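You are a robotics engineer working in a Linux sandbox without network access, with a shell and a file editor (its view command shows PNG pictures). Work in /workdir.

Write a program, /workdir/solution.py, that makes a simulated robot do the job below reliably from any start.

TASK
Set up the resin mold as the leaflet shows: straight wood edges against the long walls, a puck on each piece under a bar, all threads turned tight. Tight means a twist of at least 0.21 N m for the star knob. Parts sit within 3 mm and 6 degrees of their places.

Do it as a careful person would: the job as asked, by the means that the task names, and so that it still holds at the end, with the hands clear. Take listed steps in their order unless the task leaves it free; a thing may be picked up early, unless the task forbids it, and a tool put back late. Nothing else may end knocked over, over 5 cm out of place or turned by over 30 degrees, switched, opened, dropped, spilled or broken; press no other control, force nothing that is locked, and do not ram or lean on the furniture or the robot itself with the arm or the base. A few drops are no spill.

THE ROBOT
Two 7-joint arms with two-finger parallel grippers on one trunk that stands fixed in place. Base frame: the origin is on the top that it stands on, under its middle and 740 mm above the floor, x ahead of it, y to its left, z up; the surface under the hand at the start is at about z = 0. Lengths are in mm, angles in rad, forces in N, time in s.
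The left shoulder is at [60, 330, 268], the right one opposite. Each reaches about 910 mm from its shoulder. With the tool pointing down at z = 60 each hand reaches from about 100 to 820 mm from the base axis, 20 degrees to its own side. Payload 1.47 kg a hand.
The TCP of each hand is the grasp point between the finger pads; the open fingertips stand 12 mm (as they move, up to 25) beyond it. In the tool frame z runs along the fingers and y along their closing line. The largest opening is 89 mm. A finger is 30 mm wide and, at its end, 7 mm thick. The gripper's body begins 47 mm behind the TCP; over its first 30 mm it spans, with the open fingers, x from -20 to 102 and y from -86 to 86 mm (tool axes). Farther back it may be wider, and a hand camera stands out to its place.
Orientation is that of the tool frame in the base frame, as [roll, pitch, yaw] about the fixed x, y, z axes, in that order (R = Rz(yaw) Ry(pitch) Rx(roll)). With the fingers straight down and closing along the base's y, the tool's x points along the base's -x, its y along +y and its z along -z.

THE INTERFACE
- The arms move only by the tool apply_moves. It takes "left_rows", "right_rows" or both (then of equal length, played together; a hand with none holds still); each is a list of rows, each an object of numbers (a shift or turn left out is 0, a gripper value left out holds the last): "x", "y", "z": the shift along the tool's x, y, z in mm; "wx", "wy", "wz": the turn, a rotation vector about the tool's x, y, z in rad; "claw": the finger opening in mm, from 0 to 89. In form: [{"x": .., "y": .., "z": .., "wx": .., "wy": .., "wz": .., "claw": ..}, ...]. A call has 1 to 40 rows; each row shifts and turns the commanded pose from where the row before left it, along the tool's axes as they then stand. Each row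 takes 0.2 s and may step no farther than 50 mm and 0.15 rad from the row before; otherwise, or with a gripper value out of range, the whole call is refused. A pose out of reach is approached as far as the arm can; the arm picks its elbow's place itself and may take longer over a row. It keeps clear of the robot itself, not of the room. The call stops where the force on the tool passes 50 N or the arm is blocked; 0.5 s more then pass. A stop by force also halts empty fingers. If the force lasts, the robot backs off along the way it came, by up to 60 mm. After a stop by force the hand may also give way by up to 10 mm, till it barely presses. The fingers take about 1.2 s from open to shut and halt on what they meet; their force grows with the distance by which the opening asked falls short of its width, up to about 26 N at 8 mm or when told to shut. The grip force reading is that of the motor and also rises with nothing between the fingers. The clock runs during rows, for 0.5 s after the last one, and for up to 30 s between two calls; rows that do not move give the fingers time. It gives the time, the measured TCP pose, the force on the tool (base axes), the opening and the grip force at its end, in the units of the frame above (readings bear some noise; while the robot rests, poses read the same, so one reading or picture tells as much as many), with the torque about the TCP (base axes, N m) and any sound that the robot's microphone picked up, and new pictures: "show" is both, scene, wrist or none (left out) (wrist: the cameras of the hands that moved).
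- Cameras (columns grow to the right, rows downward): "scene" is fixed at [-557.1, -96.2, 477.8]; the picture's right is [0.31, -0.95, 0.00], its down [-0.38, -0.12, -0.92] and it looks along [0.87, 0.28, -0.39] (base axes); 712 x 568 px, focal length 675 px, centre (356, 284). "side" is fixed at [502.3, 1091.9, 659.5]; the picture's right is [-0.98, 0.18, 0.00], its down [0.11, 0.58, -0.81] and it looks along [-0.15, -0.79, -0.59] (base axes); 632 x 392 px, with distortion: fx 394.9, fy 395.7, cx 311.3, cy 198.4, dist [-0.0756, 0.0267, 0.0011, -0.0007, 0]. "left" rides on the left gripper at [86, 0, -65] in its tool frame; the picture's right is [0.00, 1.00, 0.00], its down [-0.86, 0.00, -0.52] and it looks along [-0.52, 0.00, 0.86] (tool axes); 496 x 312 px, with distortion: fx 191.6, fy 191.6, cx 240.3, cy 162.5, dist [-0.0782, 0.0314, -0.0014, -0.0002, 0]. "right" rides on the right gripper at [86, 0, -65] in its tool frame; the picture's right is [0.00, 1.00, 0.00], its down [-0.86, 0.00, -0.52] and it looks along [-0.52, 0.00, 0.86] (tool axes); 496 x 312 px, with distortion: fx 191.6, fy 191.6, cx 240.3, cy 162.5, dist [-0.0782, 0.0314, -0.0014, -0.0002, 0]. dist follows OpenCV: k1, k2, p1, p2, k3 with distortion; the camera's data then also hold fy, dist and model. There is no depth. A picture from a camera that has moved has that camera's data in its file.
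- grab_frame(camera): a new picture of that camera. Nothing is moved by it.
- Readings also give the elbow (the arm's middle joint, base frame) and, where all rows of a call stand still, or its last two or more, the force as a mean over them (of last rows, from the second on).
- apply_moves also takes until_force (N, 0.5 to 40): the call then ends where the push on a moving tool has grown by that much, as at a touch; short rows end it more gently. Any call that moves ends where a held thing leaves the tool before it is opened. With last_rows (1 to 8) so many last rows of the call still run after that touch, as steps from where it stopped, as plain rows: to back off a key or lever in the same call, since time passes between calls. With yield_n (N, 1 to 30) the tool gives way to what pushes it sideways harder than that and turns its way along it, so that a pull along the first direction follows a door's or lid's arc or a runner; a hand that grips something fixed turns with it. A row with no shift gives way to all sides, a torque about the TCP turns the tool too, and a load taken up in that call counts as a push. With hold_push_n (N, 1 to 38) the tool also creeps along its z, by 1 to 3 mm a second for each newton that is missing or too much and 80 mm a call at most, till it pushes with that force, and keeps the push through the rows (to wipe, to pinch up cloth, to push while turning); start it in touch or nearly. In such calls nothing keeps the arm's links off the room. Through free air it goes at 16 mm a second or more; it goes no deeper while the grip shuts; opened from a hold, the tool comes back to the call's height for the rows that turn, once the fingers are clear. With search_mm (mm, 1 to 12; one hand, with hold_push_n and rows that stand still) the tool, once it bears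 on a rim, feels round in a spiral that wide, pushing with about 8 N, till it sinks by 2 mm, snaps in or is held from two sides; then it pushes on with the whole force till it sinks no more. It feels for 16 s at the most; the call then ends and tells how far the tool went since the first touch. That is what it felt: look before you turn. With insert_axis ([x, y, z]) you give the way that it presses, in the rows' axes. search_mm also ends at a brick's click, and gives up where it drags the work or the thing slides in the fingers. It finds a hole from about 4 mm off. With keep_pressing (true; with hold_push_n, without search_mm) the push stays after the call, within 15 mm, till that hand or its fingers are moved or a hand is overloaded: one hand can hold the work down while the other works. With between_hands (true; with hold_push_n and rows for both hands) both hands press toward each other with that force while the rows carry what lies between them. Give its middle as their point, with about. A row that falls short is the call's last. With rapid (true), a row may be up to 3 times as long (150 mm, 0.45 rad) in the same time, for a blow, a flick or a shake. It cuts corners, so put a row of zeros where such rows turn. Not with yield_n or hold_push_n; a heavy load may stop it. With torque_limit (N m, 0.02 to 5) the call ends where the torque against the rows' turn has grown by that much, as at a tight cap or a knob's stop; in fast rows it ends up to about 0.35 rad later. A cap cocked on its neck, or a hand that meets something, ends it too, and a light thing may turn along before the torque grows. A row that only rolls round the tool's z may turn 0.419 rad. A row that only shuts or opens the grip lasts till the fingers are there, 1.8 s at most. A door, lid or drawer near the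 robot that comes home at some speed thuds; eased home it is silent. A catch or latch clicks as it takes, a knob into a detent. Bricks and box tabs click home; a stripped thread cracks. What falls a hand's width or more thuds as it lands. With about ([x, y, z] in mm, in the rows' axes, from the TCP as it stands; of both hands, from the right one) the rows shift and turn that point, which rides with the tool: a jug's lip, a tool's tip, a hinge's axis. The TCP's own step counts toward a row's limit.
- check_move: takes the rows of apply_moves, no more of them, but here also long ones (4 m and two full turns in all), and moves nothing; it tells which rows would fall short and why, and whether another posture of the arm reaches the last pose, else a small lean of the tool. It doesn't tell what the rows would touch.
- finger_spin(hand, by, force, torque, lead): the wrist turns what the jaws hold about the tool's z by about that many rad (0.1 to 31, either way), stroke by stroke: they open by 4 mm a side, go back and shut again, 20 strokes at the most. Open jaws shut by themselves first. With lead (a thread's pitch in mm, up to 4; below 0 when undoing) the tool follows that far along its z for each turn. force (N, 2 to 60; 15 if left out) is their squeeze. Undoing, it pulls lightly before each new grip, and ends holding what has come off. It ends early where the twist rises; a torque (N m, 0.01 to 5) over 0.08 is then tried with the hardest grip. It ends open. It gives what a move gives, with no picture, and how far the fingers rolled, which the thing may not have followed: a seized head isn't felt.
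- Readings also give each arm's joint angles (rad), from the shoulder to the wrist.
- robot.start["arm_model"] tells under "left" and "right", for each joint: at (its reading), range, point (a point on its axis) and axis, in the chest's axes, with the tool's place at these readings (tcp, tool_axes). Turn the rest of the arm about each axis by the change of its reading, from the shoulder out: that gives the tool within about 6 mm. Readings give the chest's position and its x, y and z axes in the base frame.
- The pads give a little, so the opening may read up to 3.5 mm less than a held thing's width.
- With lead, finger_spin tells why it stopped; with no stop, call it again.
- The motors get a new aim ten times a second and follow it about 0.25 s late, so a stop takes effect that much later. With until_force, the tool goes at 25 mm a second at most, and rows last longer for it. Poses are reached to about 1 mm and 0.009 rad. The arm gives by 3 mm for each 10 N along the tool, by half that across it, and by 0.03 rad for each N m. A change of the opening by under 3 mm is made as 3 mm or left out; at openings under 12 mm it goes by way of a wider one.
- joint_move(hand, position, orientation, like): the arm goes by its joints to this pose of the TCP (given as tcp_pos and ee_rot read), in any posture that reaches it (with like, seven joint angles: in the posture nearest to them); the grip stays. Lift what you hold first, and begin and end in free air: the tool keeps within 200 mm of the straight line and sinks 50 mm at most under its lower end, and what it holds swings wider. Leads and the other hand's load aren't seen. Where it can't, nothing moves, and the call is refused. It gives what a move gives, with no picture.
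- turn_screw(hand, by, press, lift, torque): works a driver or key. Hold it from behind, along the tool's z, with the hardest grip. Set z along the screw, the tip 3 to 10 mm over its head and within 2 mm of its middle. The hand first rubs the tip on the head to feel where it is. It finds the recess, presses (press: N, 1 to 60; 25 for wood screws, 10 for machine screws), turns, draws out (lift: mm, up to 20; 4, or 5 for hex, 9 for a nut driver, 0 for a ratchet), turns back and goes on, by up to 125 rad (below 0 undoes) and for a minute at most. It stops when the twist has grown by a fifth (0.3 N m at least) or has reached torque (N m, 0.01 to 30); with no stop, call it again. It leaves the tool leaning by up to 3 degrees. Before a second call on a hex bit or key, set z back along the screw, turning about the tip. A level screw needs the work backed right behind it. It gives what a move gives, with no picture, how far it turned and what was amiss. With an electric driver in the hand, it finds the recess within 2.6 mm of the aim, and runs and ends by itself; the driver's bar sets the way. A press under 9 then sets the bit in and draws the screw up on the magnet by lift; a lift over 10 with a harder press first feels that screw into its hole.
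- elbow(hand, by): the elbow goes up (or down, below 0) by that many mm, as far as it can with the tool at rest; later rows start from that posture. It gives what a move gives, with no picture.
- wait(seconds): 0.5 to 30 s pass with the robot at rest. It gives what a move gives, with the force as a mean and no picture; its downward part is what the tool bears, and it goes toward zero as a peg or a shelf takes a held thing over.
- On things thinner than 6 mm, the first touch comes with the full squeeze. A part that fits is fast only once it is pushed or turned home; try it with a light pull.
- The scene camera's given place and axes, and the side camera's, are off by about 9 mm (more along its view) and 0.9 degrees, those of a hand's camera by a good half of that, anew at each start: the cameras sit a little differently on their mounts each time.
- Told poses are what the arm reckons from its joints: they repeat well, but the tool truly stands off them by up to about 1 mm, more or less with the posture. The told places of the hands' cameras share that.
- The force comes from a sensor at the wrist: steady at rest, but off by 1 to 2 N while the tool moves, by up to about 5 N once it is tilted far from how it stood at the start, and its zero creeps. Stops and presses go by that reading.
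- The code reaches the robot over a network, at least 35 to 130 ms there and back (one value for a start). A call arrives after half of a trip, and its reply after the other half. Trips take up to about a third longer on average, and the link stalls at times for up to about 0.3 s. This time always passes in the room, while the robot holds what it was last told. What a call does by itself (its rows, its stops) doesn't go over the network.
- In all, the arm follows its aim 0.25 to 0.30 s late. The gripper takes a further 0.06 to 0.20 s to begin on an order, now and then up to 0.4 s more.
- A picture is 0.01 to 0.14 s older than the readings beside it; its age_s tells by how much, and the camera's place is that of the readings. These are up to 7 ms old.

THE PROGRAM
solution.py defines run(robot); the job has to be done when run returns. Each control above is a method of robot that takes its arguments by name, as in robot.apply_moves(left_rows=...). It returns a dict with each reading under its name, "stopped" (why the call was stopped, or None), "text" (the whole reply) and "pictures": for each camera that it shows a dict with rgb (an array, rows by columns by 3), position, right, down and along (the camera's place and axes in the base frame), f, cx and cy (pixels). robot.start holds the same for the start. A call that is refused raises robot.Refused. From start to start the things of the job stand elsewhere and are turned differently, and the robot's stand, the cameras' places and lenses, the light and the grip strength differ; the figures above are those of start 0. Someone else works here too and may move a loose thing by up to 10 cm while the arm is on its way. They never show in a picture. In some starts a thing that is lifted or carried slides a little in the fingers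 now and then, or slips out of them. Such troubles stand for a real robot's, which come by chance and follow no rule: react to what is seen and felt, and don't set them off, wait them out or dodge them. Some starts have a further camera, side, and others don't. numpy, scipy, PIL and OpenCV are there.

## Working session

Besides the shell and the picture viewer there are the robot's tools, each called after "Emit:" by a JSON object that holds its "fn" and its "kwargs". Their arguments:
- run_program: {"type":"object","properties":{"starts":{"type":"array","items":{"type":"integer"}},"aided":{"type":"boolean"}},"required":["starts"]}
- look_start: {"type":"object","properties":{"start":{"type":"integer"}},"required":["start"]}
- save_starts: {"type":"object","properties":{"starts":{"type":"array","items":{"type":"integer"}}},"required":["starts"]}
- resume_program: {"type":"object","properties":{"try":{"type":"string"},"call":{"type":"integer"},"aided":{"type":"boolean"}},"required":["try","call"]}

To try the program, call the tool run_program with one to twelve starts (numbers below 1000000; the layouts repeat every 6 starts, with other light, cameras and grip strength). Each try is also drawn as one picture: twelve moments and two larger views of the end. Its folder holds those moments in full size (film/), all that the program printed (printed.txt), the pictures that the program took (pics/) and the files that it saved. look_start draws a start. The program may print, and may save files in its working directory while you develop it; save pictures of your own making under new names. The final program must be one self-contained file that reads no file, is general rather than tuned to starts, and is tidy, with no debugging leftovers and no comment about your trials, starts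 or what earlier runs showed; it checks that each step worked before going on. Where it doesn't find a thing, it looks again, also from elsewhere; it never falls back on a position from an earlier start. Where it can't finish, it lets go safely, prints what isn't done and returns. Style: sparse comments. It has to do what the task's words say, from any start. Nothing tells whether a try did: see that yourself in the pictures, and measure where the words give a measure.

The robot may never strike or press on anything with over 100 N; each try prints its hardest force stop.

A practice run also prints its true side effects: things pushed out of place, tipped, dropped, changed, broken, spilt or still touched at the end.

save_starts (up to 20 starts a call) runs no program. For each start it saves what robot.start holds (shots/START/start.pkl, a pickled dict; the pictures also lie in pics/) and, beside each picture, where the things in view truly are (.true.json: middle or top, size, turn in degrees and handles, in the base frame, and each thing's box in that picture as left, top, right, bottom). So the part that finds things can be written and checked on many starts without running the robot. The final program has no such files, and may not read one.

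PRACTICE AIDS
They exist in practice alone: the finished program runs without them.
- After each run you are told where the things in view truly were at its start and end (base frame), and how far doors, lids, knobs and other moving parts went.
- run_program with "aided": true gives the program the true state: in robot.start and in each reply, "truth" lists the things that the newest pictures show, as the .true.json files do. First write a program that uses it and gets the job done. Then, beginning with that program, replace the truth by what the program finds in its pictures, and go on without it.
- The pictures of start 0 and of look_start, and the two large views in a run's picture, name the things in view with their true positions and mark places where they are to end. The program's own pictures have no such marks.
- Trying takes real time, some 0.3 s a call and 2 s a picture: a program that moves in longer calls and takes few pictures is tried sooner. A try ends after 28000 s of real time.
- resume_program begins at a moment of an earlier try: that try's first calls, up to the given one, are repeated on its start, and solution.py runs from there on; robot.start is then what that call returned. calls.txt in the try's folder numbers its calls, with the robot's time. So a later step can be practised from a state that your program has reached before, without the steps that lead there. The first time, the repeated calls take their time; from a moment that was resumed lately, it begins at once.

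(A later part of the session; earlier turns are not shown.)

```bash
cd /workdir; cat src/m3_vision.py src/m4_world.py
```

```text
# ---------------------------------------------------------------- pictures

class View:
    """A hand camera's picture, with its colours judged against the green table."""

    def __init__(self, picture, arm):
        axes = np.array([picture["right"], picture["down"], picture["along"]]).T
        self.told = frame(Rot.from_matrix(axes).as_matrix(), picture["position"])
        self.tool = self.told @ inv(CAMERA)
        self.hand, self.mount = arm.name, arm.mount
        self.lens = [picture[k] for k in ("f", "cx", "cy")] + list(picture["dist"][:4])
        self.rgb = np.float32(picture["rgb"])
        self.clear = self.past_fingers(arm.opening)
        smooth = cv2.GaussianBlur(self.rgb, (0, 0), 0.6) + 6
        r, g, b = np.moveaxis(smooth, -1, 0)
        table = (g > 1.05 * r) & (g > 1.08 * b) & (g > 60) & (r > 0.65 * g) & (b > 0.62 * g)
        if table.mean() > 0.04:
            arm.green = np.median(smooth[table], 0)
        self.colours = colour_masks(np.log(smooth / arm.green))

    @property
    def pose(self):
        return self.told @ twist(self.mount)

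    def project(self, P, pose=None):
        X = apply(inv(self.pose if pose is None else pose), P)
        f, cx, cy, k1, k2, p1, p2 = self.lens
        x, y = np.moveaxis(X[..., :2] / np.maximum(X[..., 2:], 1e-3), -1, 0).clip(-5, 5)
        r2 = x * x + y * y
        g = 1 + k1 * r2 + k2 * r2 * r2
        return np.stack([f * (x * g + 2 * p1 * x * y + p2 * (r2 + 2 * x * x)) + cx,
                         f * (y * g + 2 * p2 * x * y + p1 * (r2 + 2 * y * y)) + cy], -1)

    def past_fingers(self, opening):
        mask = np.ones(self.rgb.shape[:2], np.uint8)
        tip, y = reach_of_tips(opening), opening / 2
        for side in (1, -1):
            corners = [(x, side * (y + dy), tip + dz) for x in (-17, 17)
                       for dy, dz in ((-2, 2), (9, 2), (-2, -45), (32, -60))]
            u = self.project(np.array(corners), CAMERA @ twist(self.mount))
            cv2.fillConvexPoly(mask, cv2.convexHull(np.int32(u.round())), 0)
        mask[:2] = mask[-2:] = mask[:, :2] = mask[:, -2:] = 0
        return mask

    def closeness(self, xy):
        """How well table places are seen: 1 from 300 mm right above."""
        eye = self.pose[:3, 3]
        return (300 * eye[2] / (norm(xy - eye[:2]) ** 2 + eye[2] ** 2)) ** 3

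    def sees(self, P):
        return sample(self.clear, self.project(P), cv2.INTER_NEAREST) > 0

    def shows(self, colour, u):
        return sample(self.colours[colour] * self.clear, u, cv2.INTER_NEAREST)


def sample(image, u, how=cv2.INTER_LINEAR):
    flat = np.float32(u).reshape(-1, 2)
    padded = np.pad(flat, ((0, -len(flat) % 512 + 512), (0, 0))).reshape(-1, 512, 2)
    values = cv2.remap(image, padded, None, how).reshape(-1, *image.shape[2:])
    return values[:len(flat)].reshape(u.shape[:-1] + image.shape[2:])


def colour_masks(logs):
    red, light, blue = logs[..., 0] - logs[..., 1], logs[..., 1], logs[..., 2] - logs[..., 1]
    wood = (red > 0.16) & (red < 0.68) & (red - blue > 0.15)
    grey = (red > 0.09) & (red < 0.33) & (blue > 0.04) & (blue < 0.28)
    masks = {
        "green": (red > -0.17) & (red < 0.09) & (abs(blue) < 0.11) & (light > -0.7),
        "blue": (red < -0.1) & (blue > 0.24),
        "red": red > 0.68,
        "tan": wood & (light - 3 * blue > -0.2),
        "brown": wood & (light - 3 * blue < 0.15),
        "white": grey & (light > -0.25),
        "shade": (red < 0) & (light < -0.42),
        "black": (grey & (light < -0.12)) | ((light < -0.95) & (abs(red - 0.1) < 0.22) & (abs(blue) < 0.25)),
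    }
    masks["solid"] = ~masks["green"]
    return {name: np.uint8(mask) for name, mask in masks.items()}


# ---------------------------------------------------------------- fitting outlines

def edge_matches(view, kind, T, reach, edges="outline"):
    """Model points of the kind at pose T, the edges found near them, and the edges' normals.

    edges is "outline", "top" for the upper part of that, or "all" to add the creases within it.
    """
    eye = apply(inv(T), view.pose[:3, 3])
    facing = ((eye[:2] - kind.points) * kind.normals).sum(1) > 0
    points, top = kind.points - kind.bevel * kind.normals, kind.height - kind.bevel
    groups = [(points[~facing], kind.normals[~facing], top, False),
              (kind.bores, kind.bore_normals, kind.height, True),
              (points[facing], kind.normals[facing], kind.foot + kind.bevel, False),
              (points[facing], kind.normals[facing], top, True)]
    groups = groups[:2 + ("top", "outline", "all").index(edges)]
    P = np.concatenate([lifted(group[0], group[2]) for group in groups])
    N = lifted(np.concatenate([group[1] for group in groups]), 0)
    inner = np.concatenate([np.full(len(group[0]), group[3]) for group in groups])
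    u = view.project(apply(T, P))
    n = unit(view.project(apply(T, P + 0.1 * np.cross(N, [0, 0, 1]))) - u)[:, ::-1] * [1, -1]
    n *= np.sign(((view.project(apply(T, P + 0.1 * N)) - u) * n).sum(1))[:, None]
    s = np.arange(-reach - 3, reach + 3.1, 0.5)
    line = u[:, None] + s[:, None] * n[:, None]
    profile = sample(view.rgb, line)
    step = norm(profile[:, 4:] - profile[:, :-4])
    own = view.shows(kind.colour, line)
    outside = view.shows("green", line) if kind is BASE else sample(view.clear, line, cv2.INTER_NEAREST) > own
    valid = own[:, :-10] & (outside[:, 10:] | inner[:, None])
    score = step[:, 3:-3] * valid * np.exp(-0.5 * (s[5:-5] / reach) ** 2)
    peak = score.argmax(1)[:, None] + np.arange(7)
    strength = np.take_along_axis(step, peak, 1)
    weight = np.maximum(strength - 0.4 * strength.max(1, keepdims=True), 1e-6)
    offset = (weight * s[peak + 2]).sum(1) / weight.sum(1)
    good = (score.max(1) > 10) & (abs(strength.argmax(1) - 3) <= 1)
    return P[good], (u + offset[:, None] * n)[good], n[good]


def robust_fit(model, count, kinds, sigma, reaches, edges="outline"):
    """Fits x, with a prior about zero, so that the outlines lie on the pictures' edges.

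    model(x) lists (view, camera pose, part pose). Returns x, its spread and the count of matching points.
    """
    x, sigma = np.zeros(count), np.asarray(sigma, float)
    for reach in reaches:
        matches = []
        for kind, (view, camera, T) in zip(kinds, model(x)):
            matches.append(edge_matches(view, kind, view.pose @ inv(camera) @ T, reach, edges))

        def misfit(y):
            return np.concatenate([((view.project(apply(T, P), camera) - u) * n).sum(1)
                                   for (view, camera, T), (P, u, n) in zip(model(y), matches)])

        # Blur moves all edges of an outline in or out alike; that is fitted too.
        r0 = misfit(x)
        blur = 0.3 * np.repeat(np.eye(len(matches)), [len(m[0]) for m in matches], 0)
        J = np.c_[np.stack([(misfit(x + 1e-3 * d) - r0) * 1e3 for d in np.diag(sigma)], 1), blur]
        dx, prior = np.zeros((2, J.shape[1]))
        prior[:count] = x / np.maximum(sigma, 1e-9)
        for scale in np.geomspace(reach, max(0.4, reach / 5), 6):
            w = 1 / (1 + ((r0 + J @ dx) / scale) ** 2) ** 2
            H = (J.T * w) @ J + np.eye(len(dx))
            dx = -np.linalg.solve(H, (J.T * w) @ r0 + prior)
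        x = x + dx[:count] * sigma
    return x, np.sqrt(np.diag(np.linalg.inv(H)))[:count] * sigma, int((abs(r0 + J @ dx) < 0.8).sum())


def fit_pose(views, kind, T, sigma, reaches, edges="outline"):
    """Refines the pose T; sigma says how far it may shift and turn along its own axes."""
    x, spread, count = robust_fit(lambda y: [(v, v.pose, T @ twist(y)) for v in views], 6,
                                  [kind] * len(views), sigma, reaches, edges)
    return T @ twist(x), spread, count


def calibrate(views, base, arms):
    """Finds how each camera sits on its hand, and the base's pose, from the base's outline."""
    first = {arm.name: 3 + 6 * i for i, arm in enumerate(arms)}
    old = np.concatenate([np.zeros(3)] + [arm.mount for arm in arms])

    def model(y):
        T = base @ at(y[0], y[1], 0, y[2])
        return [(v, v.told @ twist((old + y)[first[v.hand]:][:6]), T) for v in views]

    sigma = [10, 10, 0.05] + [6, 6, 10, 0.012, 0.012, 0.012] * len(arms)
    x, spread, count = robust_fit(model, len(sigma), [BASE] * len(views), sigma, (12, 8, 4, 2, 2), "top")
    for arm in arms:
        arm.mount[:] = (old + x)[first[arm.name]:][:6]
    return base @ at(x[0], x[1], 0, x[2]), spread, count


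# ---------------------------------------------------------------- finding parts

def evidence(views, colour, cells, heights):
    """From -1 where the table shows through, to 1 where something of that colour fills the heights."""
    pro, contra = np.zeros((2,) + cells.shape[:-1])
    for view in views:
        weight = view.closeness(cells)
        near = weight > 0.01
        u = np.stack([view.project(lifted(cells[near], z)) for z in heights])
        empty = view.shows("green", u).max(0) | view.shows("shade", u[-1])
        pro[near] += weight[near] * (view.shows(colour, u).min(0) > empty)
        contra[near] += weight[near] * empty
    return (pro - contra) / (pro + contra + 0.01)


def stencil(polygon, yaw, cell, border):
    half = int((norm(polygon).max() + border) / cell) + 3
    image = np.zeros((8 * half + 4,) * 2, np.uint8)
    cv2.fillPoly(image, [np.int32(((polygon @ rz(yaw)[:2, :2].T)[:, ::-1] / cell + half) * 4 + 2)], 1)
    outside = cv2.distanceTransform(1 - image, cv2.DIST_L2, 3) * cell / 4
    inner, ring = (cv2.resize(np.float32(m), (2 * half + 1,) * 2, interpolation=cv2.INTER_AREA)
                   for m in (image, (outside > cell / 2) & (outside < border)))
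    return inner / inner.sum() - ring / ring.sum()


def best_matches(field, stencils):
    """The best score at each cell over the stencils' turns, and that turn."""
    best, turn = np.full(field.shape, -9, np.float32), np.zeros(field.shape)
    for yaw, kernel in stencils:
        score = cv2.filter2D(np.float32(field), -1, kernel, borderType=cv2.BORDER_CONSTANT)
        turn[score > best] = yaw
        best = np.maximum(best, score)
    return best, turn


def detect(views, kind, region, taken, colour=None):
    """Lists (score, pose) of likely parts of the kind in a region of the table, the best first.

    taken(points) tells which places are filled by known things.
    """
    cell, colour = 5 if kind is BASE else 2, colour or kind.colour
    heights = np.linspace(kind.foot + 2, kind.height - 1, 3)
    coarse = grid(*region, 5)
    likely = (evidence(views, colour, coarse, heights[2:]) > 0) & ~taken(lifted(coarse, 1))
    span = 2 * np.pi / kind.ways if kind.ways else 1e-3
    stencils = [(a, stencil(kind.outline, a, cell, 3.5 * cell)) for a in np.arange(0, span, 1.6 * cell / kind.half[0])]
    found = []
    for box in ndimage.find_objects(ndimage.label(ndimage.binary_dilation(likely, iterations=4))[0]):
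        if likely[box].sum() * 25 < 0.8 * kind.half.prod():
            continue
        cells = grid(coarse[box][0, 0], coarse[box][-1, -1], cell)
        field = np.where(taken(lifted(cells, 1)), -0.5, evidence(views, colour, cells, heights))
        best, turn = best_matches(field, stencils)
        while best.max() > 0.6:
            i = np.unravel_index(best.argmax(), best.shape)
            found.append((float(best[i]), at(*cells[i], 0, turn[i])))
            best[kind.distance(apply(inv(found[-1][1]), lifted(cells, 1))) < kind.half[1]] = -9
    return sorted(found, key=lambda f: -f[0])


def shares(view, kind, T):
    """The shares of a part's top that are in view, that show its colour, and that show bare table."""
    P = apply(T, lifted(kind.inside, kind.height))
    seen, u = view.sees(P), view.project(P)
    return [seen.mean()] + [view.shows(c, u).sum() / max(seen.sum(), 1) for c in (kind.colour, "green")]


def right_way_round(views, kind, T):
    """T or its half turn, whichever has the notches where the pictures show them."""
    if kind.ways != 1:
        return T
    vote = 0
    for view in views:
        top, gone, kept = (apply(T, lifted(P, kind.height)) for P in (kind.inside, kind.notches, -kind.notches))
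        both = view.sees(gone) & view.sees(kept)
        if both.any() and view.sees(top).any():
            colour = np.median(sample(view.rgb, view.project(top[view.sees(top)])), 0)
            odd = [norm(sample(view.rgb, view.project(P[both])) - colour).clip(0, 60).sum() for P in (gone, kept)]
            vote += view.closeness(T[:2, 3]) * (odd[0] - odd[1])
    return T if vote >= 0 else T @ at(yaw=np.pi)


def find_leaflet(views, base):
    """The pose of the leaflet's lower edge, with +y toward its back."""
    cells = grid(base[:2, 3] - 560, base[:2, 3] + 560, 5)
    field = evidence(views, "white", cells, [6])
    field[BASE.distance(apply(inv(base), lifted(cells, 1))) < 8] = -1
    local = lifted(grid((-260, -260), (261, 261), 5), 0)

    def kernel(yaw):
        x, y, _ = np.moveaxis(local @ rz(yaw), -1, 0)
        sheet, front = (abs(x) < 212) & (y > 0) & (y < 16), (abs(x) < 212) & (y < 0) & (y > -16)
        flanks = (abs(abs(x) - 228) < 14) & (abs(y - 4) < 12)
        return yaw, np.float32(sheet / sheet.sum() - 0.7 * front / front.sum() - 0.3 * flanks / flanks.sum())

    yaws = yaw_of(base) + np.add.outer([0, np.pi], np.arange(-0.5, 0.5, 0.02)).ravel()
    best, turn = best_matches(field, map(kernel, yaws))
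    away = ((cells - base[:2, 3]) * np.stack([-np.sin(turn), np.cos(turn)], -1)).sum(-1)
    best[(away < 70) | (away > 350)] = -9
    i = np.unravel_index(best.argmax(), best.shape)
    return at(*cells[i], 0, turn[i]) if best[i] > 1.1 else None


# ---------------------------------------------------------------- obstacles

class Part:
    def __init__(self, kind, pose):
        self.kind, self.pose = kind, pose
        self.sure = False
        self.slot = None


def headroom(P, room):
    """Distance to the room's wall and the shelf on it, for points that far from the wall."""
    return np.minimum(room, 0.86 * (570 + 0.6 * room - P[..., 2]))


class World:
    """What is known to be in the way. Until the leaflet is found, only the air over seen table is free."""
    LOW, HIGH, CELL = np.array([-500.0, -1100.0, 0.0]), np.array([1200.0, 1100.0, 330.0]), 10.0

    def __init__(self, shoulders):
        self.shoulders = shoulders
        self.parts = []
        self.base = self.leaflet = self.wall = self.clutter = self.unknown = None
        self.cells = grid(self.LOW[:2], self.HIGH[:2], self.CELL)
        self.bare = np.zeros(self.cells.shape[:2], bool)
        self.inset = np.zeros(self.cells.shape[:2])
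        self.surveying = True

    def map_table(self, views):
        """Marks where the table was seen bare, and how far each cell lies inside its outline."""
        self.bare = np.any([v.shows("green", v.project(lifted(self.cells, 0))) for v in views], 0)
        wide = ndimage.binary_opening(self.bare, np.ones((4, 4)))
        labels, count = ndimage.label(ndimage.binary_dilation(wide, iterations=3))
        sizes = np.bincount(labels.ravel())
        seen = wide & (sizes[labels] > 0.2 * sizes[1:].max(initial=1))
        feet = [s[:2] + circle(64) for s in self.shoulders]
        if self.leaflet is None:
            feet += [view.tool[:2, 3] + circle(130) for view in views[:2]]
        hull = cv2.convexHull(np.float32(np.vstack([self.cells[seen], *feet])))[:, 0]
        sides = np.roll(hull, -1, 0) - hull
        normals = unit(sides)[:, ::-1] * [1, -1]
        self.inset = ((hull * normals).sum(1) - self.cells @ normals.T).min(-1)
        if self.leaflet is not None:
            back = normals[np.argmax(norm(sides) * (normals @ self.leaflet[:2, 1] > 0.85))]
            self.wall = np.r_[back, (hull @ back).max()]

    def map_clutter(self, views):
        """Whatever stands on the table unexplained is an obstacle as high as it hides the table."""
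        ground = lifted(self.cells, 1)
        known = np.min([self.stand_distance(ground), self.leaflet_distance(ground) - 8, self.kit_distance(ground)], 0)
        i, j = np.nonzero(~self.bare & (self.inset > 0) & (known > 14))
        heights = np.arange(0, self.HIGH[2], self.CELL)
        P = np.stack([lifted(self.cells[i, j], z + 5) for z in heights], 1)
        hidden = ~np.any([v.shows("green", v.project(P)) for v in views], 0) & (heights < 260)
        filled = np.zeros(self.bare.shape + heights.shape, bool)
        filled[i, j] = np.cumprod(hidden, 1)
        self.unknown = filled[..., 0]
        self.clutter = ndimage.distance_transform_edt(~filled, self.CELL) - 9

    def move_base(self, pose):
        for part in self.parts:
            if part.slot is not None:
                part.pose = pose @ twist(between(self.base, part.pose))
        self.base = pose

    def stand_distance(self, P):
        d = [post_distance(P, -5, 0, 18, 1000), post_distance(P, 0, 0, 47, 105),
             box_distance(P - [-20, 0, 78], (92, 29), 29)]
        for x, y, _ in self.shoulders:
            d += [post_distance(P, x, y, 47, 200), post_distance(P, x, y, 64, 12),
                  box_distance(P - [x - 60, y, 0], (40, 28), 60)]
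        return np.min(d, 0)

    def leaflet_distance(self, P):
        X = apply(inv(self.leaflet), P)
        face = X[..., 2] * np.cos(1.08) - X[..., 1] * np.sin(1.08)
        return np.maximum(box_distance(X - [0, 130, 0], (216, 132), 275), face - 3) - X[..., 2].clip(0, 150) / 15

    def kit_distance(self, P, skip=()):
        X = apply(inv(self.base), P)
        return np.min([BASE.distance(X), post_distance(abs(X), *STUDS[-1], 3, STUD_TOP)]
                      + [p.kind.distance(apply(inv(p.pose), P)) for p in self.parts if p not in skip], 0)

    def taken(self, P):
        near = np.min([self.stand_distance(P), self.leaflet_distance(P), self.kit_distance(P)], 0)
        return (near < 1.5) | (self.lookup(self.inset, P, 0) <= 0)

    def lookup(self, field, P, outside):
        index = ((P - self.LOW) / self.CELL).reshape(-1, 3).T[:field.ndim]
        return ndimage.map_coordinates(field, index, order=1, cval=outside).reshape(P.shape[:-1])

    def distance(self, P, skip=()):
        """Distance of points to all that stands on or behind the table."""
        if self.clutter is None:
            own = np.max([190 - norm(P[..., :2] - s[:2]) for s in self.shoulders], 0)
            air = np.minimum(P[..., 2] - 280, headroom(P, self.lookup(self.inset, P, 0)))
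            return np.minimum(self.stand_distance(P), np.maximum(air, 2 * own))
        d = np.min([self.stand_distance(P), headroom(P, self.wall[2] - P[..., :2] @ self.wall[:2]),
                    self.leaflet_distance(P), self.lookup(self.clutter, P, 999)], 0)
        low = P[..., 2] < 180
        d[low] = np.minimum(d[low], self.kit_distance(P[low], skip))
        return d
```

```bash
cd /workdir; cat src/m5_arm.py
```

```text
# ---------------------------------------------------------------- arms

AXES = ("x", "y", "z", "wx", "wy", "wz")
SWEEP = np.array([1, 1, 0.7, 0.7, 0.5, 0.5, 0.2])  # how far each joint moves the arm


def tool_pose(p, yaw, tilt=0.0):
    """Fingers down, the camera toward yaw and raised by tilt."""
    return frame(rz(yaw) @ DOWN @ ry(tilt), p)


class Arm:
    def __init__(self, robot, name):
        self.robot, self.name = robot, name
        self.chain = Chain(robot.start, name)
        self.mount = np.zeros(6)
        self.bias = np.zeros(3)  # of the read position, against that told with pictures
        self.green = np.array([115.0, 140.0, 112.0])
        self.world = self.other = self.held = self.in_hand = self.grip = None
        self.shunned = []  # postures that led to trouble
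        self.read(robot.start)

    def read(self, reply, expected=None):
        """Takes in the readings. The aim is an estimate of the commanded pose, from which rows count."""
        self.q = np.array(reply[f"{self.name}_joint angles"])
        self.pose = frame(Rot.from_euler("xyz", reply[f"{self.name}_ee_rot"]).as_matrix(),
                          reply[f"{self.name}_tcp_pos"] - self.bias)
        miss = np.zeros(6) if expected is None else between(self.pose, expected)
        self.aim = self.pose @ twist(miss / 2 * (norm(miss[:3]) < 3))
        self.opening = float(np.clip(reply[f"{self.name}_gripper_width"], 0, OPEN))
        self.force = np.array(reply[f"{self.name}_wrist_force"])
        if self.held and (self.opening < self.grip - 5 or "left the tool" in str(reply["stopped"])):
            part, self.held = self.held, None
            part.sure = False
            raise Trouble(f"the {part.kind.name} slipped out")
        return reply

    # Planning

    def hand_gap(self, T, opening, skip=()):
        balls = hand_balls(opening)
        P = apply(T, balls[:, :3])
        shoulders = [post_distance(P, x, y, 56, z + 50) for x, y, z in self.world.shoulders]
        return (np.min([self.world.distance(P, skip), *shoulders], 0) - balls[:, 3]).min()

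    def outer_balls(self):
        balls = hand_balls(self.opening)
        balls = np.r_[balls[balls[:, 3] > 9], [(0, s * (self.opening / 2 + 4), z, 16) for s in (1, -1) for z in (8, -15)]]
        if self.held is None:
            return balls
        kind = self.held.kind
        r = max(kind.half[1], kind.height / 2) * 1.15
        x = np.linspace(-1, 1, 1 + int(kind.half[0] / 12)) * max(kind.half[0] - r / 2, 0) * bool(kind.ways)
        P = apply(self.in_hand, np.c_[x, 0 * x, 0 * x + kind.height / 2])
        return np.r_[balls, np.c_[P, 0 * x + r]]

    def gaps(self, Q, hand=False, other=False):
        """Clearances of the arm's links in each posture; on request also of the hand, and from the other arm."""
        balls = self.outer_balls()
        C, r = self.chain.balls(Q, balls)
        link = np.r_[self.chain.link, np.full(len(balls), 6)]
        free = (link > 0) & (hand | (link < 6))
        world = np.minimum(self.world.distance(C[:, free], (self.held,)), C[:, free, 2]) - r[free]
        gaps = [np.where(mine, world, 999) for mine in (link[free] < 6, link[free] == 6)]
        for near, far in ((link < 2, link > 4), (link == 3, link > 5)):
            gaps.append(ball_gaps(C[:, far], r[far], C[:, near], r[near]))
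        if other:
            gaps.append(ball_gaps(C, r, *self.other.chain.balls(self.other.q[None], self.other.outer_balls())))
        return np.stack([gap.min(1) for gap in gaps], 1)

    def gap(self, Q, hand=False, other=False):
        return self.gaps(Q, hand, other).min(1)

    def apart(self, Q, others):
        """For each posture of the other arm, its least clearance from this arm in the postures Q."""
        C, r = self.chain.balls(Q, self.outer_balls())
        D, s = self.other.chain.balls(others, self.other.outer_balls())
        return np.array([ball_gaps(C, r, d[None], s).min() for d in D])

    def parks(self):
        """Free postures with the hand drawn in high, in the sector where the arm is now."""
        turns = np.arange(-2.6, 1.5, 0.25)
        Q = np.array([[self.chain.folded(radius, 325) + [turn, 0, 0, 0, 0, 0, np.clip(self.q[6], -1.5, 1.5)]
                       for radius in (230, 320)] for turn in turns])
        free = self.gap(Q.reshape(-1, 7), True).reshape(-1, 2) > 25
        sectors = ndimage.label(free.any(1))[0]
        x, y, _ = self.pose[:3, 3] - self.chain.shoulder
        own = sectors[np.argmin(abs(turns - self.chain.sign[0] * np.arctan2(y, x)) + 9 * (sectors == 0))]
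        return Q[free & (sectors == own)[:, None]]

    def strain(self, Q):
        """Cost of postures that are near a joint's end, near a singularity or far from the present one."""
        weakest = np.linalg.svd(self.chain.jacobian(Q)[0], compute_uv=False)[:, -1]
        elbow = self.chain.frames(Q)[1] - self.chain.shoulder
        return (3 * np.maximum(0, 0.6 - self.chain.slack(Q)) + 8 * np.maximum(0, 0.3 - weakest)
                + (297 - elbow[:, 2]) / 150 + 0.3 * Q[:, 2] ** 2 + 2 * (Q[:, 5] < 0) + 0.1 * norm(Q - self.q)
                + sum(3 * np.exp(-2 * norm(Q - q) ** 2) for q in self.shunned))

    def trace(self, Q, poses):
        """The postures along straight moves through the poses, and the least clearance on the way."""
        track = [Q]
        for A, B in zip(poses, poses[1:]):
            v = between(A, B)
            for t in np.linspace(0, 1, 2 + int(norm(v[:3]) / 35 + norm(v[3:]) / 0.3))[1:]:
                track.append(self.chain.follow(track[-1], A @ twist(v * t)))
        track = np.array(track)
        gap = self.gap(track.reshape(-1, 7)).reshape(len(track), -1).min(0)
        smooth = (self.chain.slack(track).min(0) > 0.2) & (abs(np.diff(track, axis=0, prepend=Q[None])).max((0, 2)) < 0.45)
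        arrived = norm(self.chain.frames(track[-1])[3] - poses[-1][:3, 3]) < 1
        return track, np.where(smooth & arrived, gap, -99)

    def station(self, poses, other=False):
        """The best posture at poses[0] for going on through the rest, as (cost, track), or None."""
        Q = self.chain.postures(poses[0])
        if not len(Q) or not len(self.chain.postures(poses[-1], 40)):
            return None
        Q = Q[self.chain.frames(Q)[1][:, 2] > 250]
        if not len(Q):
            return None
        gap = self.gap(Q, other=other)
        cost = self.strain(Q) + crowding(gap)
        Q = Q[np.argsort(np.where(gap > 10, cost, np.inf))[:(gap > 10).sum()][:48:4]]
        if not len(Q):
            return None
        track, gap = self.trace(Q, poses)
        cost = np.where(gap > 10, self.strain(Q) + crowding(gap), np.inf)
        return (cost.min(), track[:, cost.argmin()]) if np.isfinite(cost.min()) else None

    def route(self, goal):
        """Postures to pass through on the way to the goal, or None."""
        ends = np.array([self.q, goal])
        floor = self.gaps(ends, True, True) - 3
        most_tilt = max(self.chain.frames(ends)[4][:, 2, 2].max() + 0.3, -0.4 if self.held else 0.5)

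        def free(Q):
            margin = (floor + 50 * norm((Q[:, None] - ends) * SWEEP)[..., None]).min(1).clip(max=15)
            return ((self.gaps(Q, True, True) > margin).all(1) & (self.chain.slack(Q) > 0.1)
                    & (self.chain.frames(Q)[4][:, 2, 2] < most_tilt))

        def passable(a, b):
            Q = np.linspace(a, b, 3 + int(26 * abs(b - a) @ SWEEP))
            p = self.chain.frames(Q)[3]
            straight = norm(p - np.linspace(p[0], p[-1], len(p))).max() < 150
            return straight and p[:, 2].min() > min(p[0, 2], p[-1, 2]) - 35 and free(Q[1:-1]).all()

        if passable(*ends):
            return [goal]
        seeds = [ends]
        for _ in range(5):
            seeds.append(np.array([self.chain.follow(q, at(z=50) @ self.chain.pose(q)) for q in seeds[-1]]))
        seeds = np.array(seeds)
        near = np.r_[seeds[1:].reshape(-1, 7), self.samples(seeds, 100, 0.2, np.random.default_rng(0))]
        near = near[free(near)]
        return (shortest(np.r_[ends, near], passable, 60)
                or shortest(np.r_[ends, self.explore(seeds, free)], passable, 900))

    def samples(self, seeds, count, noise, rng):
        """Postures between those near the start and near the goal, and drawn-in ones."""
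        t = rng.uniform(-0.1, 1.1, (count, 7)) * 0.4 + rng.uniform(0, 0.6, (count, 1))
        a, b = (seeds[rng.integers(len(seeds), size=count), k] for k in (0, 1))
        Q = a + t * (b - a)
        for q in Q[::3]:
            q[:6] = self.chain.folded(*rng.uniform((200, 260), (420, 400)))[:6] + np.eye(6)[0] * (q[0] + q[2] * np.cos(q[1]))
        return Q + rng.normal(size=(count, 7)) * rng.uniform(0, noise, (count, 1))

    def explore(self, seeds, free):
        """Grows a tree from each end, and returns the postures along the branches where they meet."""
        rng = np.random.default_rng(1)
        trees = [([q], [0]) for q in seeds[0]]

        def grow(nodes, parents, targets):
            known = np.array(nodes)
            gap = norm((targets[:, None] - known) * SWEEP)
            start, length = gap.argmin(1), gap.min(1)
            t = np.minimum(1, np.arange(1, 15) * 0.04 / (length[:, None] + 1e-9))
            Q = known[start, None] + t[..., None] * (targets - known[start])[:, None]
            steps = np.cumprod(free(Q.reshape(-1, 7)).reshape(t.shape), 1).sum(1)
            moved = np.nonzero(steps > 1)[0]
            nodes += list(Q[moved, steps[moved] - 1])
            parents += list(start[moved])
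            return len(known) + np.arange(len(moved)), moved, t[moved, steps[moved] - 1] == 1

        for turn in range(160):
            own, other = trees[turn % 2], trees[1 - turn % 2]
            fresh = grow(*own, self.samples(seeds, 20, 0.3 + turn / 40, rng))[0]
            for _ in range(4):
                if not len(fresh):
                    break
                tips, moved, met = grow(*other, np.array(own[0])[fresh])
                fresh = fresh[moved]
                if met.any():
                    way = []
                    for (nodes, parents), i in ((own, fresh[met][0]), (other, tips[met][0])):
                        while i:
                            way += list(np.linspace(nodes[i], nodes[parents[i]], 2, endpoint=False))
                            i = parents[i]
                    return np.array(way)
        return np.zeros((0, 7))

    # Moving

    def call(self, control, **arguments):
        try:
            return getattr(self.robot, control)(**arguments)
        except self.robot.Refused as error:
            raise Trouble(f"{control} was refused: {error}") from error

    def rows(self, rows, **options):
        reply = self.call("apply_moves", **{f"{self.name}_rows": rows}, **options)
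        expected = reduce(np.matmul, [twist([row.get(k, 0) for k in AXES]) for row in rows], self.aim)
        self.read(reply, None if reply["stopped"] else expected)
        return reply

    def move(self, *poses, size=25.0, **options):
        """Goes straight through the poses, in steps of the given sizes; returns why it stopped early, or None."""
        rows = []
        for A, B, step in zip((self.aim, *poses), poses, np.broadcast_to(size, len(poses))):
            v = between(A, B)
            count = max(1, int(np.ceil(max(norm(v[:3]) / step, norm(v[3:]) / 0.12))))
            v /= count
            rows += [dict(zip(AXES, [*Rot.from_rotvec(-i * v[3:]).apply(v[:3]).tolist(), *v[3:].tolist()]))
                     for i in range(count)]
        for i in range(0, len(rows), 40):
            stopped = self.rows(rows[i:i + 40], **options)["stopped"]
            if stopped:
                return stopped
        return None

    def glide(self, *poses, size=25.0):
        stopped = self.move(*poses, size=size)
        if stopped or norm(between(self.pose, poses[-1])[:3]) > 4:
            raise Trouble(f"the {self.name} arm did not arrive: {stopped}")

    def rise(self):
        if self.pose[2, 3] < 140:
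            self.glide(raised(self.aim, 10), raised(self.aim, 150 - self.aim[2, 3]), size=(5, 15))

    def claw(self, opening):
        self.rows([{"claw": float(opening)}, {}])

    def travel(self, goal):
        for _ in range(3 * (goal != self.q).any()):
            route = self.route(goal)
            if not route:
                raise Trouble(f"the {self.name} arm finds no free way")
            for q in route:
                T = self.chain.pose(q)
                reply = self.read(self.call("joint_move", hand=self.name, position=T[:3, 3].tolist(), like=q.tolist(),
                                            orientation=Rot.from_matrix(T[:3, :3]).as_euler("xyz").tolist()))
                if reply["stopped"]:
                    raise Trouble(f"the {self.name} arm was stopped: {reply['stopped']}")
                if abs(self.q - q).max() > 0.35:
                    break
            if norm(between(self.pose, self.chain.pose(goal)) * [1, 1, 1, 100, 100, 100]) < 5:
                return
        if (goal != self.q).any():
            self.shunned.append(goal)
            raise Trouble(f"the {self.name} arm did not arrive")

    def look(self):
        view = View(self.rows([{}], show="wrist")["pictures"][self.name], self)
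        self.bias += 0.3 * (self.pose - view.tool)[:3, 3]
        return view


def crowding(gap):
    return (np.maximum(0, 50 - gap) / 20) ** 2


def shortest(Q, passable, budget):
    """The shortest way from Q[0] to Q[1] over the other postures; only promising steps are checked."""
    length = norm((Q[:, None] - Q) * SWEEP)
    length = 0.3 + length + 0.15 * length ** 2
    checked = {}
    while len(checked) < budget:
        parent = dijkstra(length, indices=0, return_predecessors=True)[1]
        if parent[1] < 0:
            break
        path = [1]
        while path[0]:
            path.insert(0, parent[path[0]])
        for i, j in zip(path, path[1:]):
            if (i, j) not in checked:
                checked[i, j] = passable(Q[i], Q[j])
            if not checked[i, j]:
                length[i, j] = length[j, i] = 0
                break
        else:
            return list(Q[path[1:]])
    return None
```

```bash
cd /workdir; sed -n 1,290p src/m6_job.py
```

```text
# ---------------------------------------------------------------- grasps

HOVER = 105.0  # height of a carried part's underside, and of empty fingertips
THREAD = 6.5  # way of a knob from where its thread takes to its seat, in as many turns
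TORQUE = 0.32  # N m
WOOD_GAP = 18.0  # room for a finger between a wall and a piece of wood

# Per kind: offset of the best grip, heights of the fingertips above its underside, greatest tilt for fitting it.
GRIPS = {LONG: (0, (18, 27), 0.3), CROSS: (0, (18, 27), 0.3), WALNUT: (10, (11,), 0.3), MAPLE: (-10, (11,), 0.3),
         PUCK: (0, (3.5,), 0.6), BAR: (0, (2,), 0.3), KNOB: (0, (6,), 0)}


class Grasp:
    """A tool pose in a part's frame."""

    def __init__(self, kind, offset, flip, tilt, low, play):
        middle, lows, most_tilt = GRIPS[kind]
        y = kind.points[abs(kind.points[:, 0] - middle - offset) < 15, 1]
        self.width = np.ptp(y) + 2 * (kind is KNOB)
        self.opening = self.width + 2 * play
        tips = (middle + offset, (y.max() + y.min()) / 2, low + 15 * np.sin(tilt))
        self.pose = tool_pose(tips, flip, tilt) @ at(z=-reach_of_tips(self.width))
        self.fits = tilt <= most_tilt and abs(offset) <= 0.26 * kind.half[0]
        self.cost = 4 * abs(offset) / kind.half[0] + 4 * tilt + (low != lows[0]) + (6 - play) / 3


def grasps(kind):
    offsets = np.array([0, -0.125, 0.125, -0.25, 0.25, -0.45, 0.45]) * kind.half[0] if kind.ways else [0]
    if kind in (WALNUT, MAPLE):
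        offsets = np.r_[offsets[:3], np.array([-34, -20, 20, 34]) - GRIPS[kind][0]]
    options = itertools.product(offsets, (0, np.pi)[:1 + (kind.ways == 1)], (0, 0.26, 0.52, 0.75), GRIPS[kind][1], (6, 3))
    return sorted((Grasp(kind, *option) for option in options), key=lambda g: g.cost)


def raised(T, by):
    return at(z=by) @ T


class Stop:
    """Where a hand takes or leaves a part: the part's pose and the arm's postures from above it down to it."""

    def __init__(self, cost, pose, track, thing):
        self.cost, self.pose, self.track, self.thing = cost, pose, track, thing


def cheapest(stops):
    return min(filter(None, stops), key=lambda s: s.cost, default=None)


# ---------------------------------------------------------------- the job

class Job:
    def __init__(self, robot):
        self.robot = robot
        self.arms = [Arm(robot, name) for name in ("left", "right")]
        self.world = World([arm.chain.shoulder for arm in self.arms])
        for arm, other in zip(self.arms, self.arms[::-1]):
            arm.world, arm.other = self.world, other
        self.active = self.arms[0]
        self.views = []
        self.ways_in = {}
        self.grasps = {kind: grasps(kind) for kind in GRIPS}

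    # Getting about

    def parking(self, arm, postures):
        """Where the other arm may wait while this one goes through the postures, the best place first."""
        other = arm.other
        way = np.concatenate([np.linspace(a, b, 5) for a, b in zip([arm.q, *postures[:-1]], postures)])
        Q = np.r_[other.q[None], other.parks()]
        moving = np.arange(len(Q)) > 0
        outside = np.maximum(0, -self.world.lookup(self.world.inset, other.chain.frames(Q)[3], -200))
        needed, now = arm.apart(np.array(postures), Q), arm.apart(arm.q[None], Q)
        cost = (crowding(arm.apart(way, Q) / 3) + 2 * crowding(needed) + outside / 100
                + 0.3 * norm(Q - other.q) + (crowding(other.gap(Q, True)) + 1) * moving)
        return [Q[i] for i in np.argsort(cost) if needed[i] > 10 and (now[i] > 25 or not i)]

    def go(self, arm, goal, later=(), retreat=True):
        other = arm.other
        for park in self.parking(arm, [goal, *later])[:4]:
            was, other.q = other.q, park
            possible = arm.route(goal)
            other.q = was
            if possible and ((park == was).all() or other.route(park)):
                other.travel(park)
                self.active = arm
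                return arm.travel(goal)
        for park in self.parking(other, [other.q])[1:2] if retreat else ():
            arm.travel(park)
            return self.go(arm, goal, later, False)
        arm.shunned.append(goal)
        raise Trouble(f"the {arm.name} arm finds no free way")

    def visit(self, options, parking=True):
        """Brings a hand to the cheapest of the (cost, arm, pose) options that it can reach."""
        best = None
        for cost, arm, T in sorted(options, key=lambda o: o[0]):
            if best and cost > best[0] - 0.5:
                break
            found = arm.station([T], other=not parking) if arm.hand_gap(T, arm.opening) > 25 else None
            if found and arm.gap(found[1], True, not parking)[0] > 20 and (not best or cost + found[0] < best[0]):
                best = cost + found[0], arm, found[1][0]
        if best is None:
            raise Trouble("there is no free pose to look from")
        if parking:
            self.go(best[1], best[2])
        else:
            best[1].travel(best[2])
        return best[1]

    # Looking

    def look(self, arm):
        self.views.append(arm.look())
        return self.views[-1]

    def look_at(self, point, distance=280, arms=None, heading=None):
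        options = []
        for arm, yaw, tilt, far in itertools.product(
                arms or self.arms, np.arange(12) * np.pi / 6, (0.5, 0.25, 0, -0.25), (1, 1.3)):
            R = tool_pose((0, 0, 0), yaw, tilt)
            camera = R @ CAMERA
            T = frame(R[:3, :3], np.r_[point[:2], 10] - camera[:3, 3] - far * distance * camera[:3, 2])
            aside = 0 if heading is None else 3 * (1 - np.cos(yaw - heading))
            options.append((4 * (0.5 - tilt) + 4 * (far - 1) + aside + (arm is not self.active), arm, T))
        return self.look(self.visit(options))

    def look_around(self, headings, spot):
        """Pictures from above everything, over table that has been seen."""
        for yaw, arm in itertools.product(headings, self.arms):
            self.world.map_table(self.views)
            side = np.sign(arm.chain.shoulder[1])
            places = grid((200, -80), (500, 400), 40).reshape(-1, 2)
            try:
                self.visit([(norm(p - spot) / 40, arm, tool_pose((p[0], side * p[1], 330), -side * yaw))
                            for p in places], parking=False)
            except Trouble:
                continue
            self.look(arm)

    def survey(self):
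        world = self.world
        for arm in self.arms:
            self.views.append(View(self.robot.start["pictures"][arm.name], arm))
            arm.claw(OPEN)
            if arm.pose[2, 3] < 325:
                arm.glide(raised(arm.pose, 330 - arm.pose[2, 3]))
        for spot in ((320, 160), (440, 80), (240, 280)):
            self.look_around(np.radians([150, 60, -30, -120]), spot)
            found = detect(self.views, BASE, ((-100, -900), (1000, 900)), lambda P: P[..., 2] < 0)
            if found and found[0][0] > 1.2:
                world.base = calibrate(self.views, found[0][1], self.arms)[0]
                world.leaflet = find_leaflet(self.views, world.base)
                if world.leaflet is not None:
                    break
        else:
            raise Trouble("the base or the leaflet was not found")
        if world.base[:2, 1] @ world.leaflet[:2, 1] < 0:
            world.base = world.base @ at(yaw=np.pi)
        self.update_parts()
        for arm in self.arms:
            for k, distance in enumerate((215, 260, 215, 260)):
                try:
                    self.look_at(world.base[:3, 3], distance, [arm], yaw_of(world.base) + k * np.pi / 2)
                except Trouble:
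                    continue
        world.base = calibrate(self.views, world.base, self.arms)[0]
        self.take_stock()

    def update_parts(self):
        """Keeps the parts that are certain, and seeks the others in the pictures at hand."""
        world = self.world
        world.parts = [p for p in world.parts if p.sure]
        if world.surveying:
            world.map_table(self.views)
        inside = world.cells[world.inset > 0]
        hints = []
        for kind, slots in STEPS:
            missing = len(slots) - sum(p.kind is kind for p in world.parts)
            for score, T in detect(self.views, kind, (inside.min(0), inside.max(0)), world.taken) if missing else ():
                if missing and score > 0.9 and world.taken(apply(T, lifted(kind.inside, 1))).mean() < 0.15:
                    world.parts.append(self.settle(kind, T))
                    missing -= 1
                elif missing:
                    hints.append(T[:2, 3])
        if world.surveying:
            world.map_clutter(self.views)
        return hints

    def settle(self, kind, T):
        """A detection refined in its best pictures."""
        def quality(view):
            return view.closeness(T[:2, 3]) * np.prod(shares(view, kind, T)[:2])

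        views = sorted(self.views, key=quality)[-3:]
        T = right_way_round(views, kind, T)
        part = Part(kind, fit_pose(views, kind, T, [3, 3, 0, 0, 0, 0.04 * bool(kind.ways)], (3, 2, 2))[0])
        part.sure = quality(views[-1]) > 0.4
        return part

    def take_stock(self, near=None):
        """Looks until every part has been seen from close by."""
        world, tried = self.world, []
        total = sum(len(slots) for _, slots in STEPS)
        for _ in range(30):
            hints = self.update_parts()
            spots = [p.pose[:2, 3] for p in world.parts if not p.sure]
            if len(world.parts) < total:
                cells = world.cells[::12, ::12][world.inset[::12, ::12] > 40]
                cells = cells[np.min([norm(cells - s[:2]) for s in world.shoulders], 0) < 850]
                spots += hints + sorted(cells, key=lambda c: norm(c - (world.base[:2, 3] if near is None else near)))
            spots = [s for s in spots if all(norm(s - t) > 110 for t in tried)]
            if not spots:
                break
            group = [p.pose[:2, 3] for p in world.parts if not p.sure and norm(p.pose[:2, 3] - spots[0]) < 200]
            tried.append((spots[0] + np.mean(group + spots[:1], 0)) / 2)
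            try:
                self.look_at(tried[-1])
            except Trouble:
                continue
        for part in world.parts:
            part.sure = True
        world.surveying = False

    # Planning

    def stop(self, arm, grasp, pose, opening, thing, skip, extra=()):
        """Plans the way down to a part's pose; extra tool poses must be reached afterwards."""
        T = pose @ grasp.pose
        if norm(T[:2, 3] - arm.chain.shoulder[:2]) > 950 or not len(arm.chain.postures(T, 40)):
            return None
        rise = HOVER - pose[2, 3]
        gap = min(arm.hand_gap(raised(T, h), opening, skip) for h in np.r_[0, 10, np.linspace(20, rise, 5)])
        if gap < 1 or arm.hand_gap(raised(T, rise), OPEN, skip) < 3:
            return None
        found = arm.station([raised(T, rise), T, *extra])
        if not found:
            return None
        cost, track = found
        near = norm(T[:2, 3] - arm.other.chain.shoulder[:2]) < 480
        apart = arm.apart(track[::2], arm.other.parks()).max(initial=0) if near else 99
        return Stop(cost + max(0, 5 - gap) / 2 + crowding(apart), pose, track, thing) if apart > 15 else None

    def take_stop(self, arm, grasp, parts):
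        return cheapest(self.stop(arm, grasp, p.pose @ turn, grasp.opening, p, (p,))
                        for p in parts for turn in p.kind.turns())

    def leave_stop(self, arm, grasp, kind, slots):
        """The best way to one of the slots; remembered until something moves."""
        if (arm, grasp) not in self.ways_in:
            stops = []
            for slot, turn in itertools.product(slots, kind.turns()):
                pose, extra = self.world.base @ slot, ()
                if kind in (WALNUT, MAPLE):
                    extra = push_poses(pose, kind, grasp.pose)
                    pose = pose @ at(y=WOOD_GAP)
                stops.append(self.stop(arm, grasp, pose @ turn, grasp.width + 5, slot, (), extra))
            self.ways_in[arm, grasp] = cheapest(stops)
        return self.ways_in[arm, grasp]

    def direct_plan(self, kind, parts, slots):
        """The cheapest way for one hand to take one of the parts straight to one of the slots."""
        best = None
        for grasp, arm in itertools.product(self.grasps[kind], self.arms):
            if best and grasp.cost > best[0] - 4:
                break
            leave = grasp.fits and self.leave_stop(arm, grasp, kind, slots)
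            take = leave and self.take_stop(arm, grasp, parts)
            if take:
                cost = grasp.cost + take.cost + leave.cost + (arm is not self.active)
                if not best or cost < best[0]:
                    best = cost, arm, grasp, take, leave
        return best

    def free_spots(self, part):
        """Poses on bare table with room for the hand all round, the handiest first."""
        world, kind = self.world, part.kind
        cells = world.cells[::3, ::3][world.inset[::3, ::3] > 50]
        reach = np.array([norm(cells - s[:2]) for s in world.shoulders])
        cost = (norm(cells - part.pose[:2, 3]) + norm(cells - world.base[:2, 3])) / 400 + (np.maximum(0, abs(reach - 470) - 170).sum(0)) / 150
        ground = lifted(world.cells, 5)
        room = np.minimum(world.distance(ground, (part,)), world.inset)
        spots = []
        for yaw in np.arange(0, 2 * np.pi, np.pi / 6) if kind.ways else [0]:
            outline = lifted(rim(rectangle(*2 * kind.half), 12)[0], 0) @ rz(yaw).T
            least = world.lookup(room, lifted(cells, 0)[:, None] + outline, 0).min(1)
            turn = 0.3 * (1 - np.cos(yaw - yaw_of(part.pose)))
            spots += [(c + turn + max(0, 60 - g) / 30, at(*p, 0, yaw)) for c, g, p in zip(cost, least, cells) if g > 28]
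```

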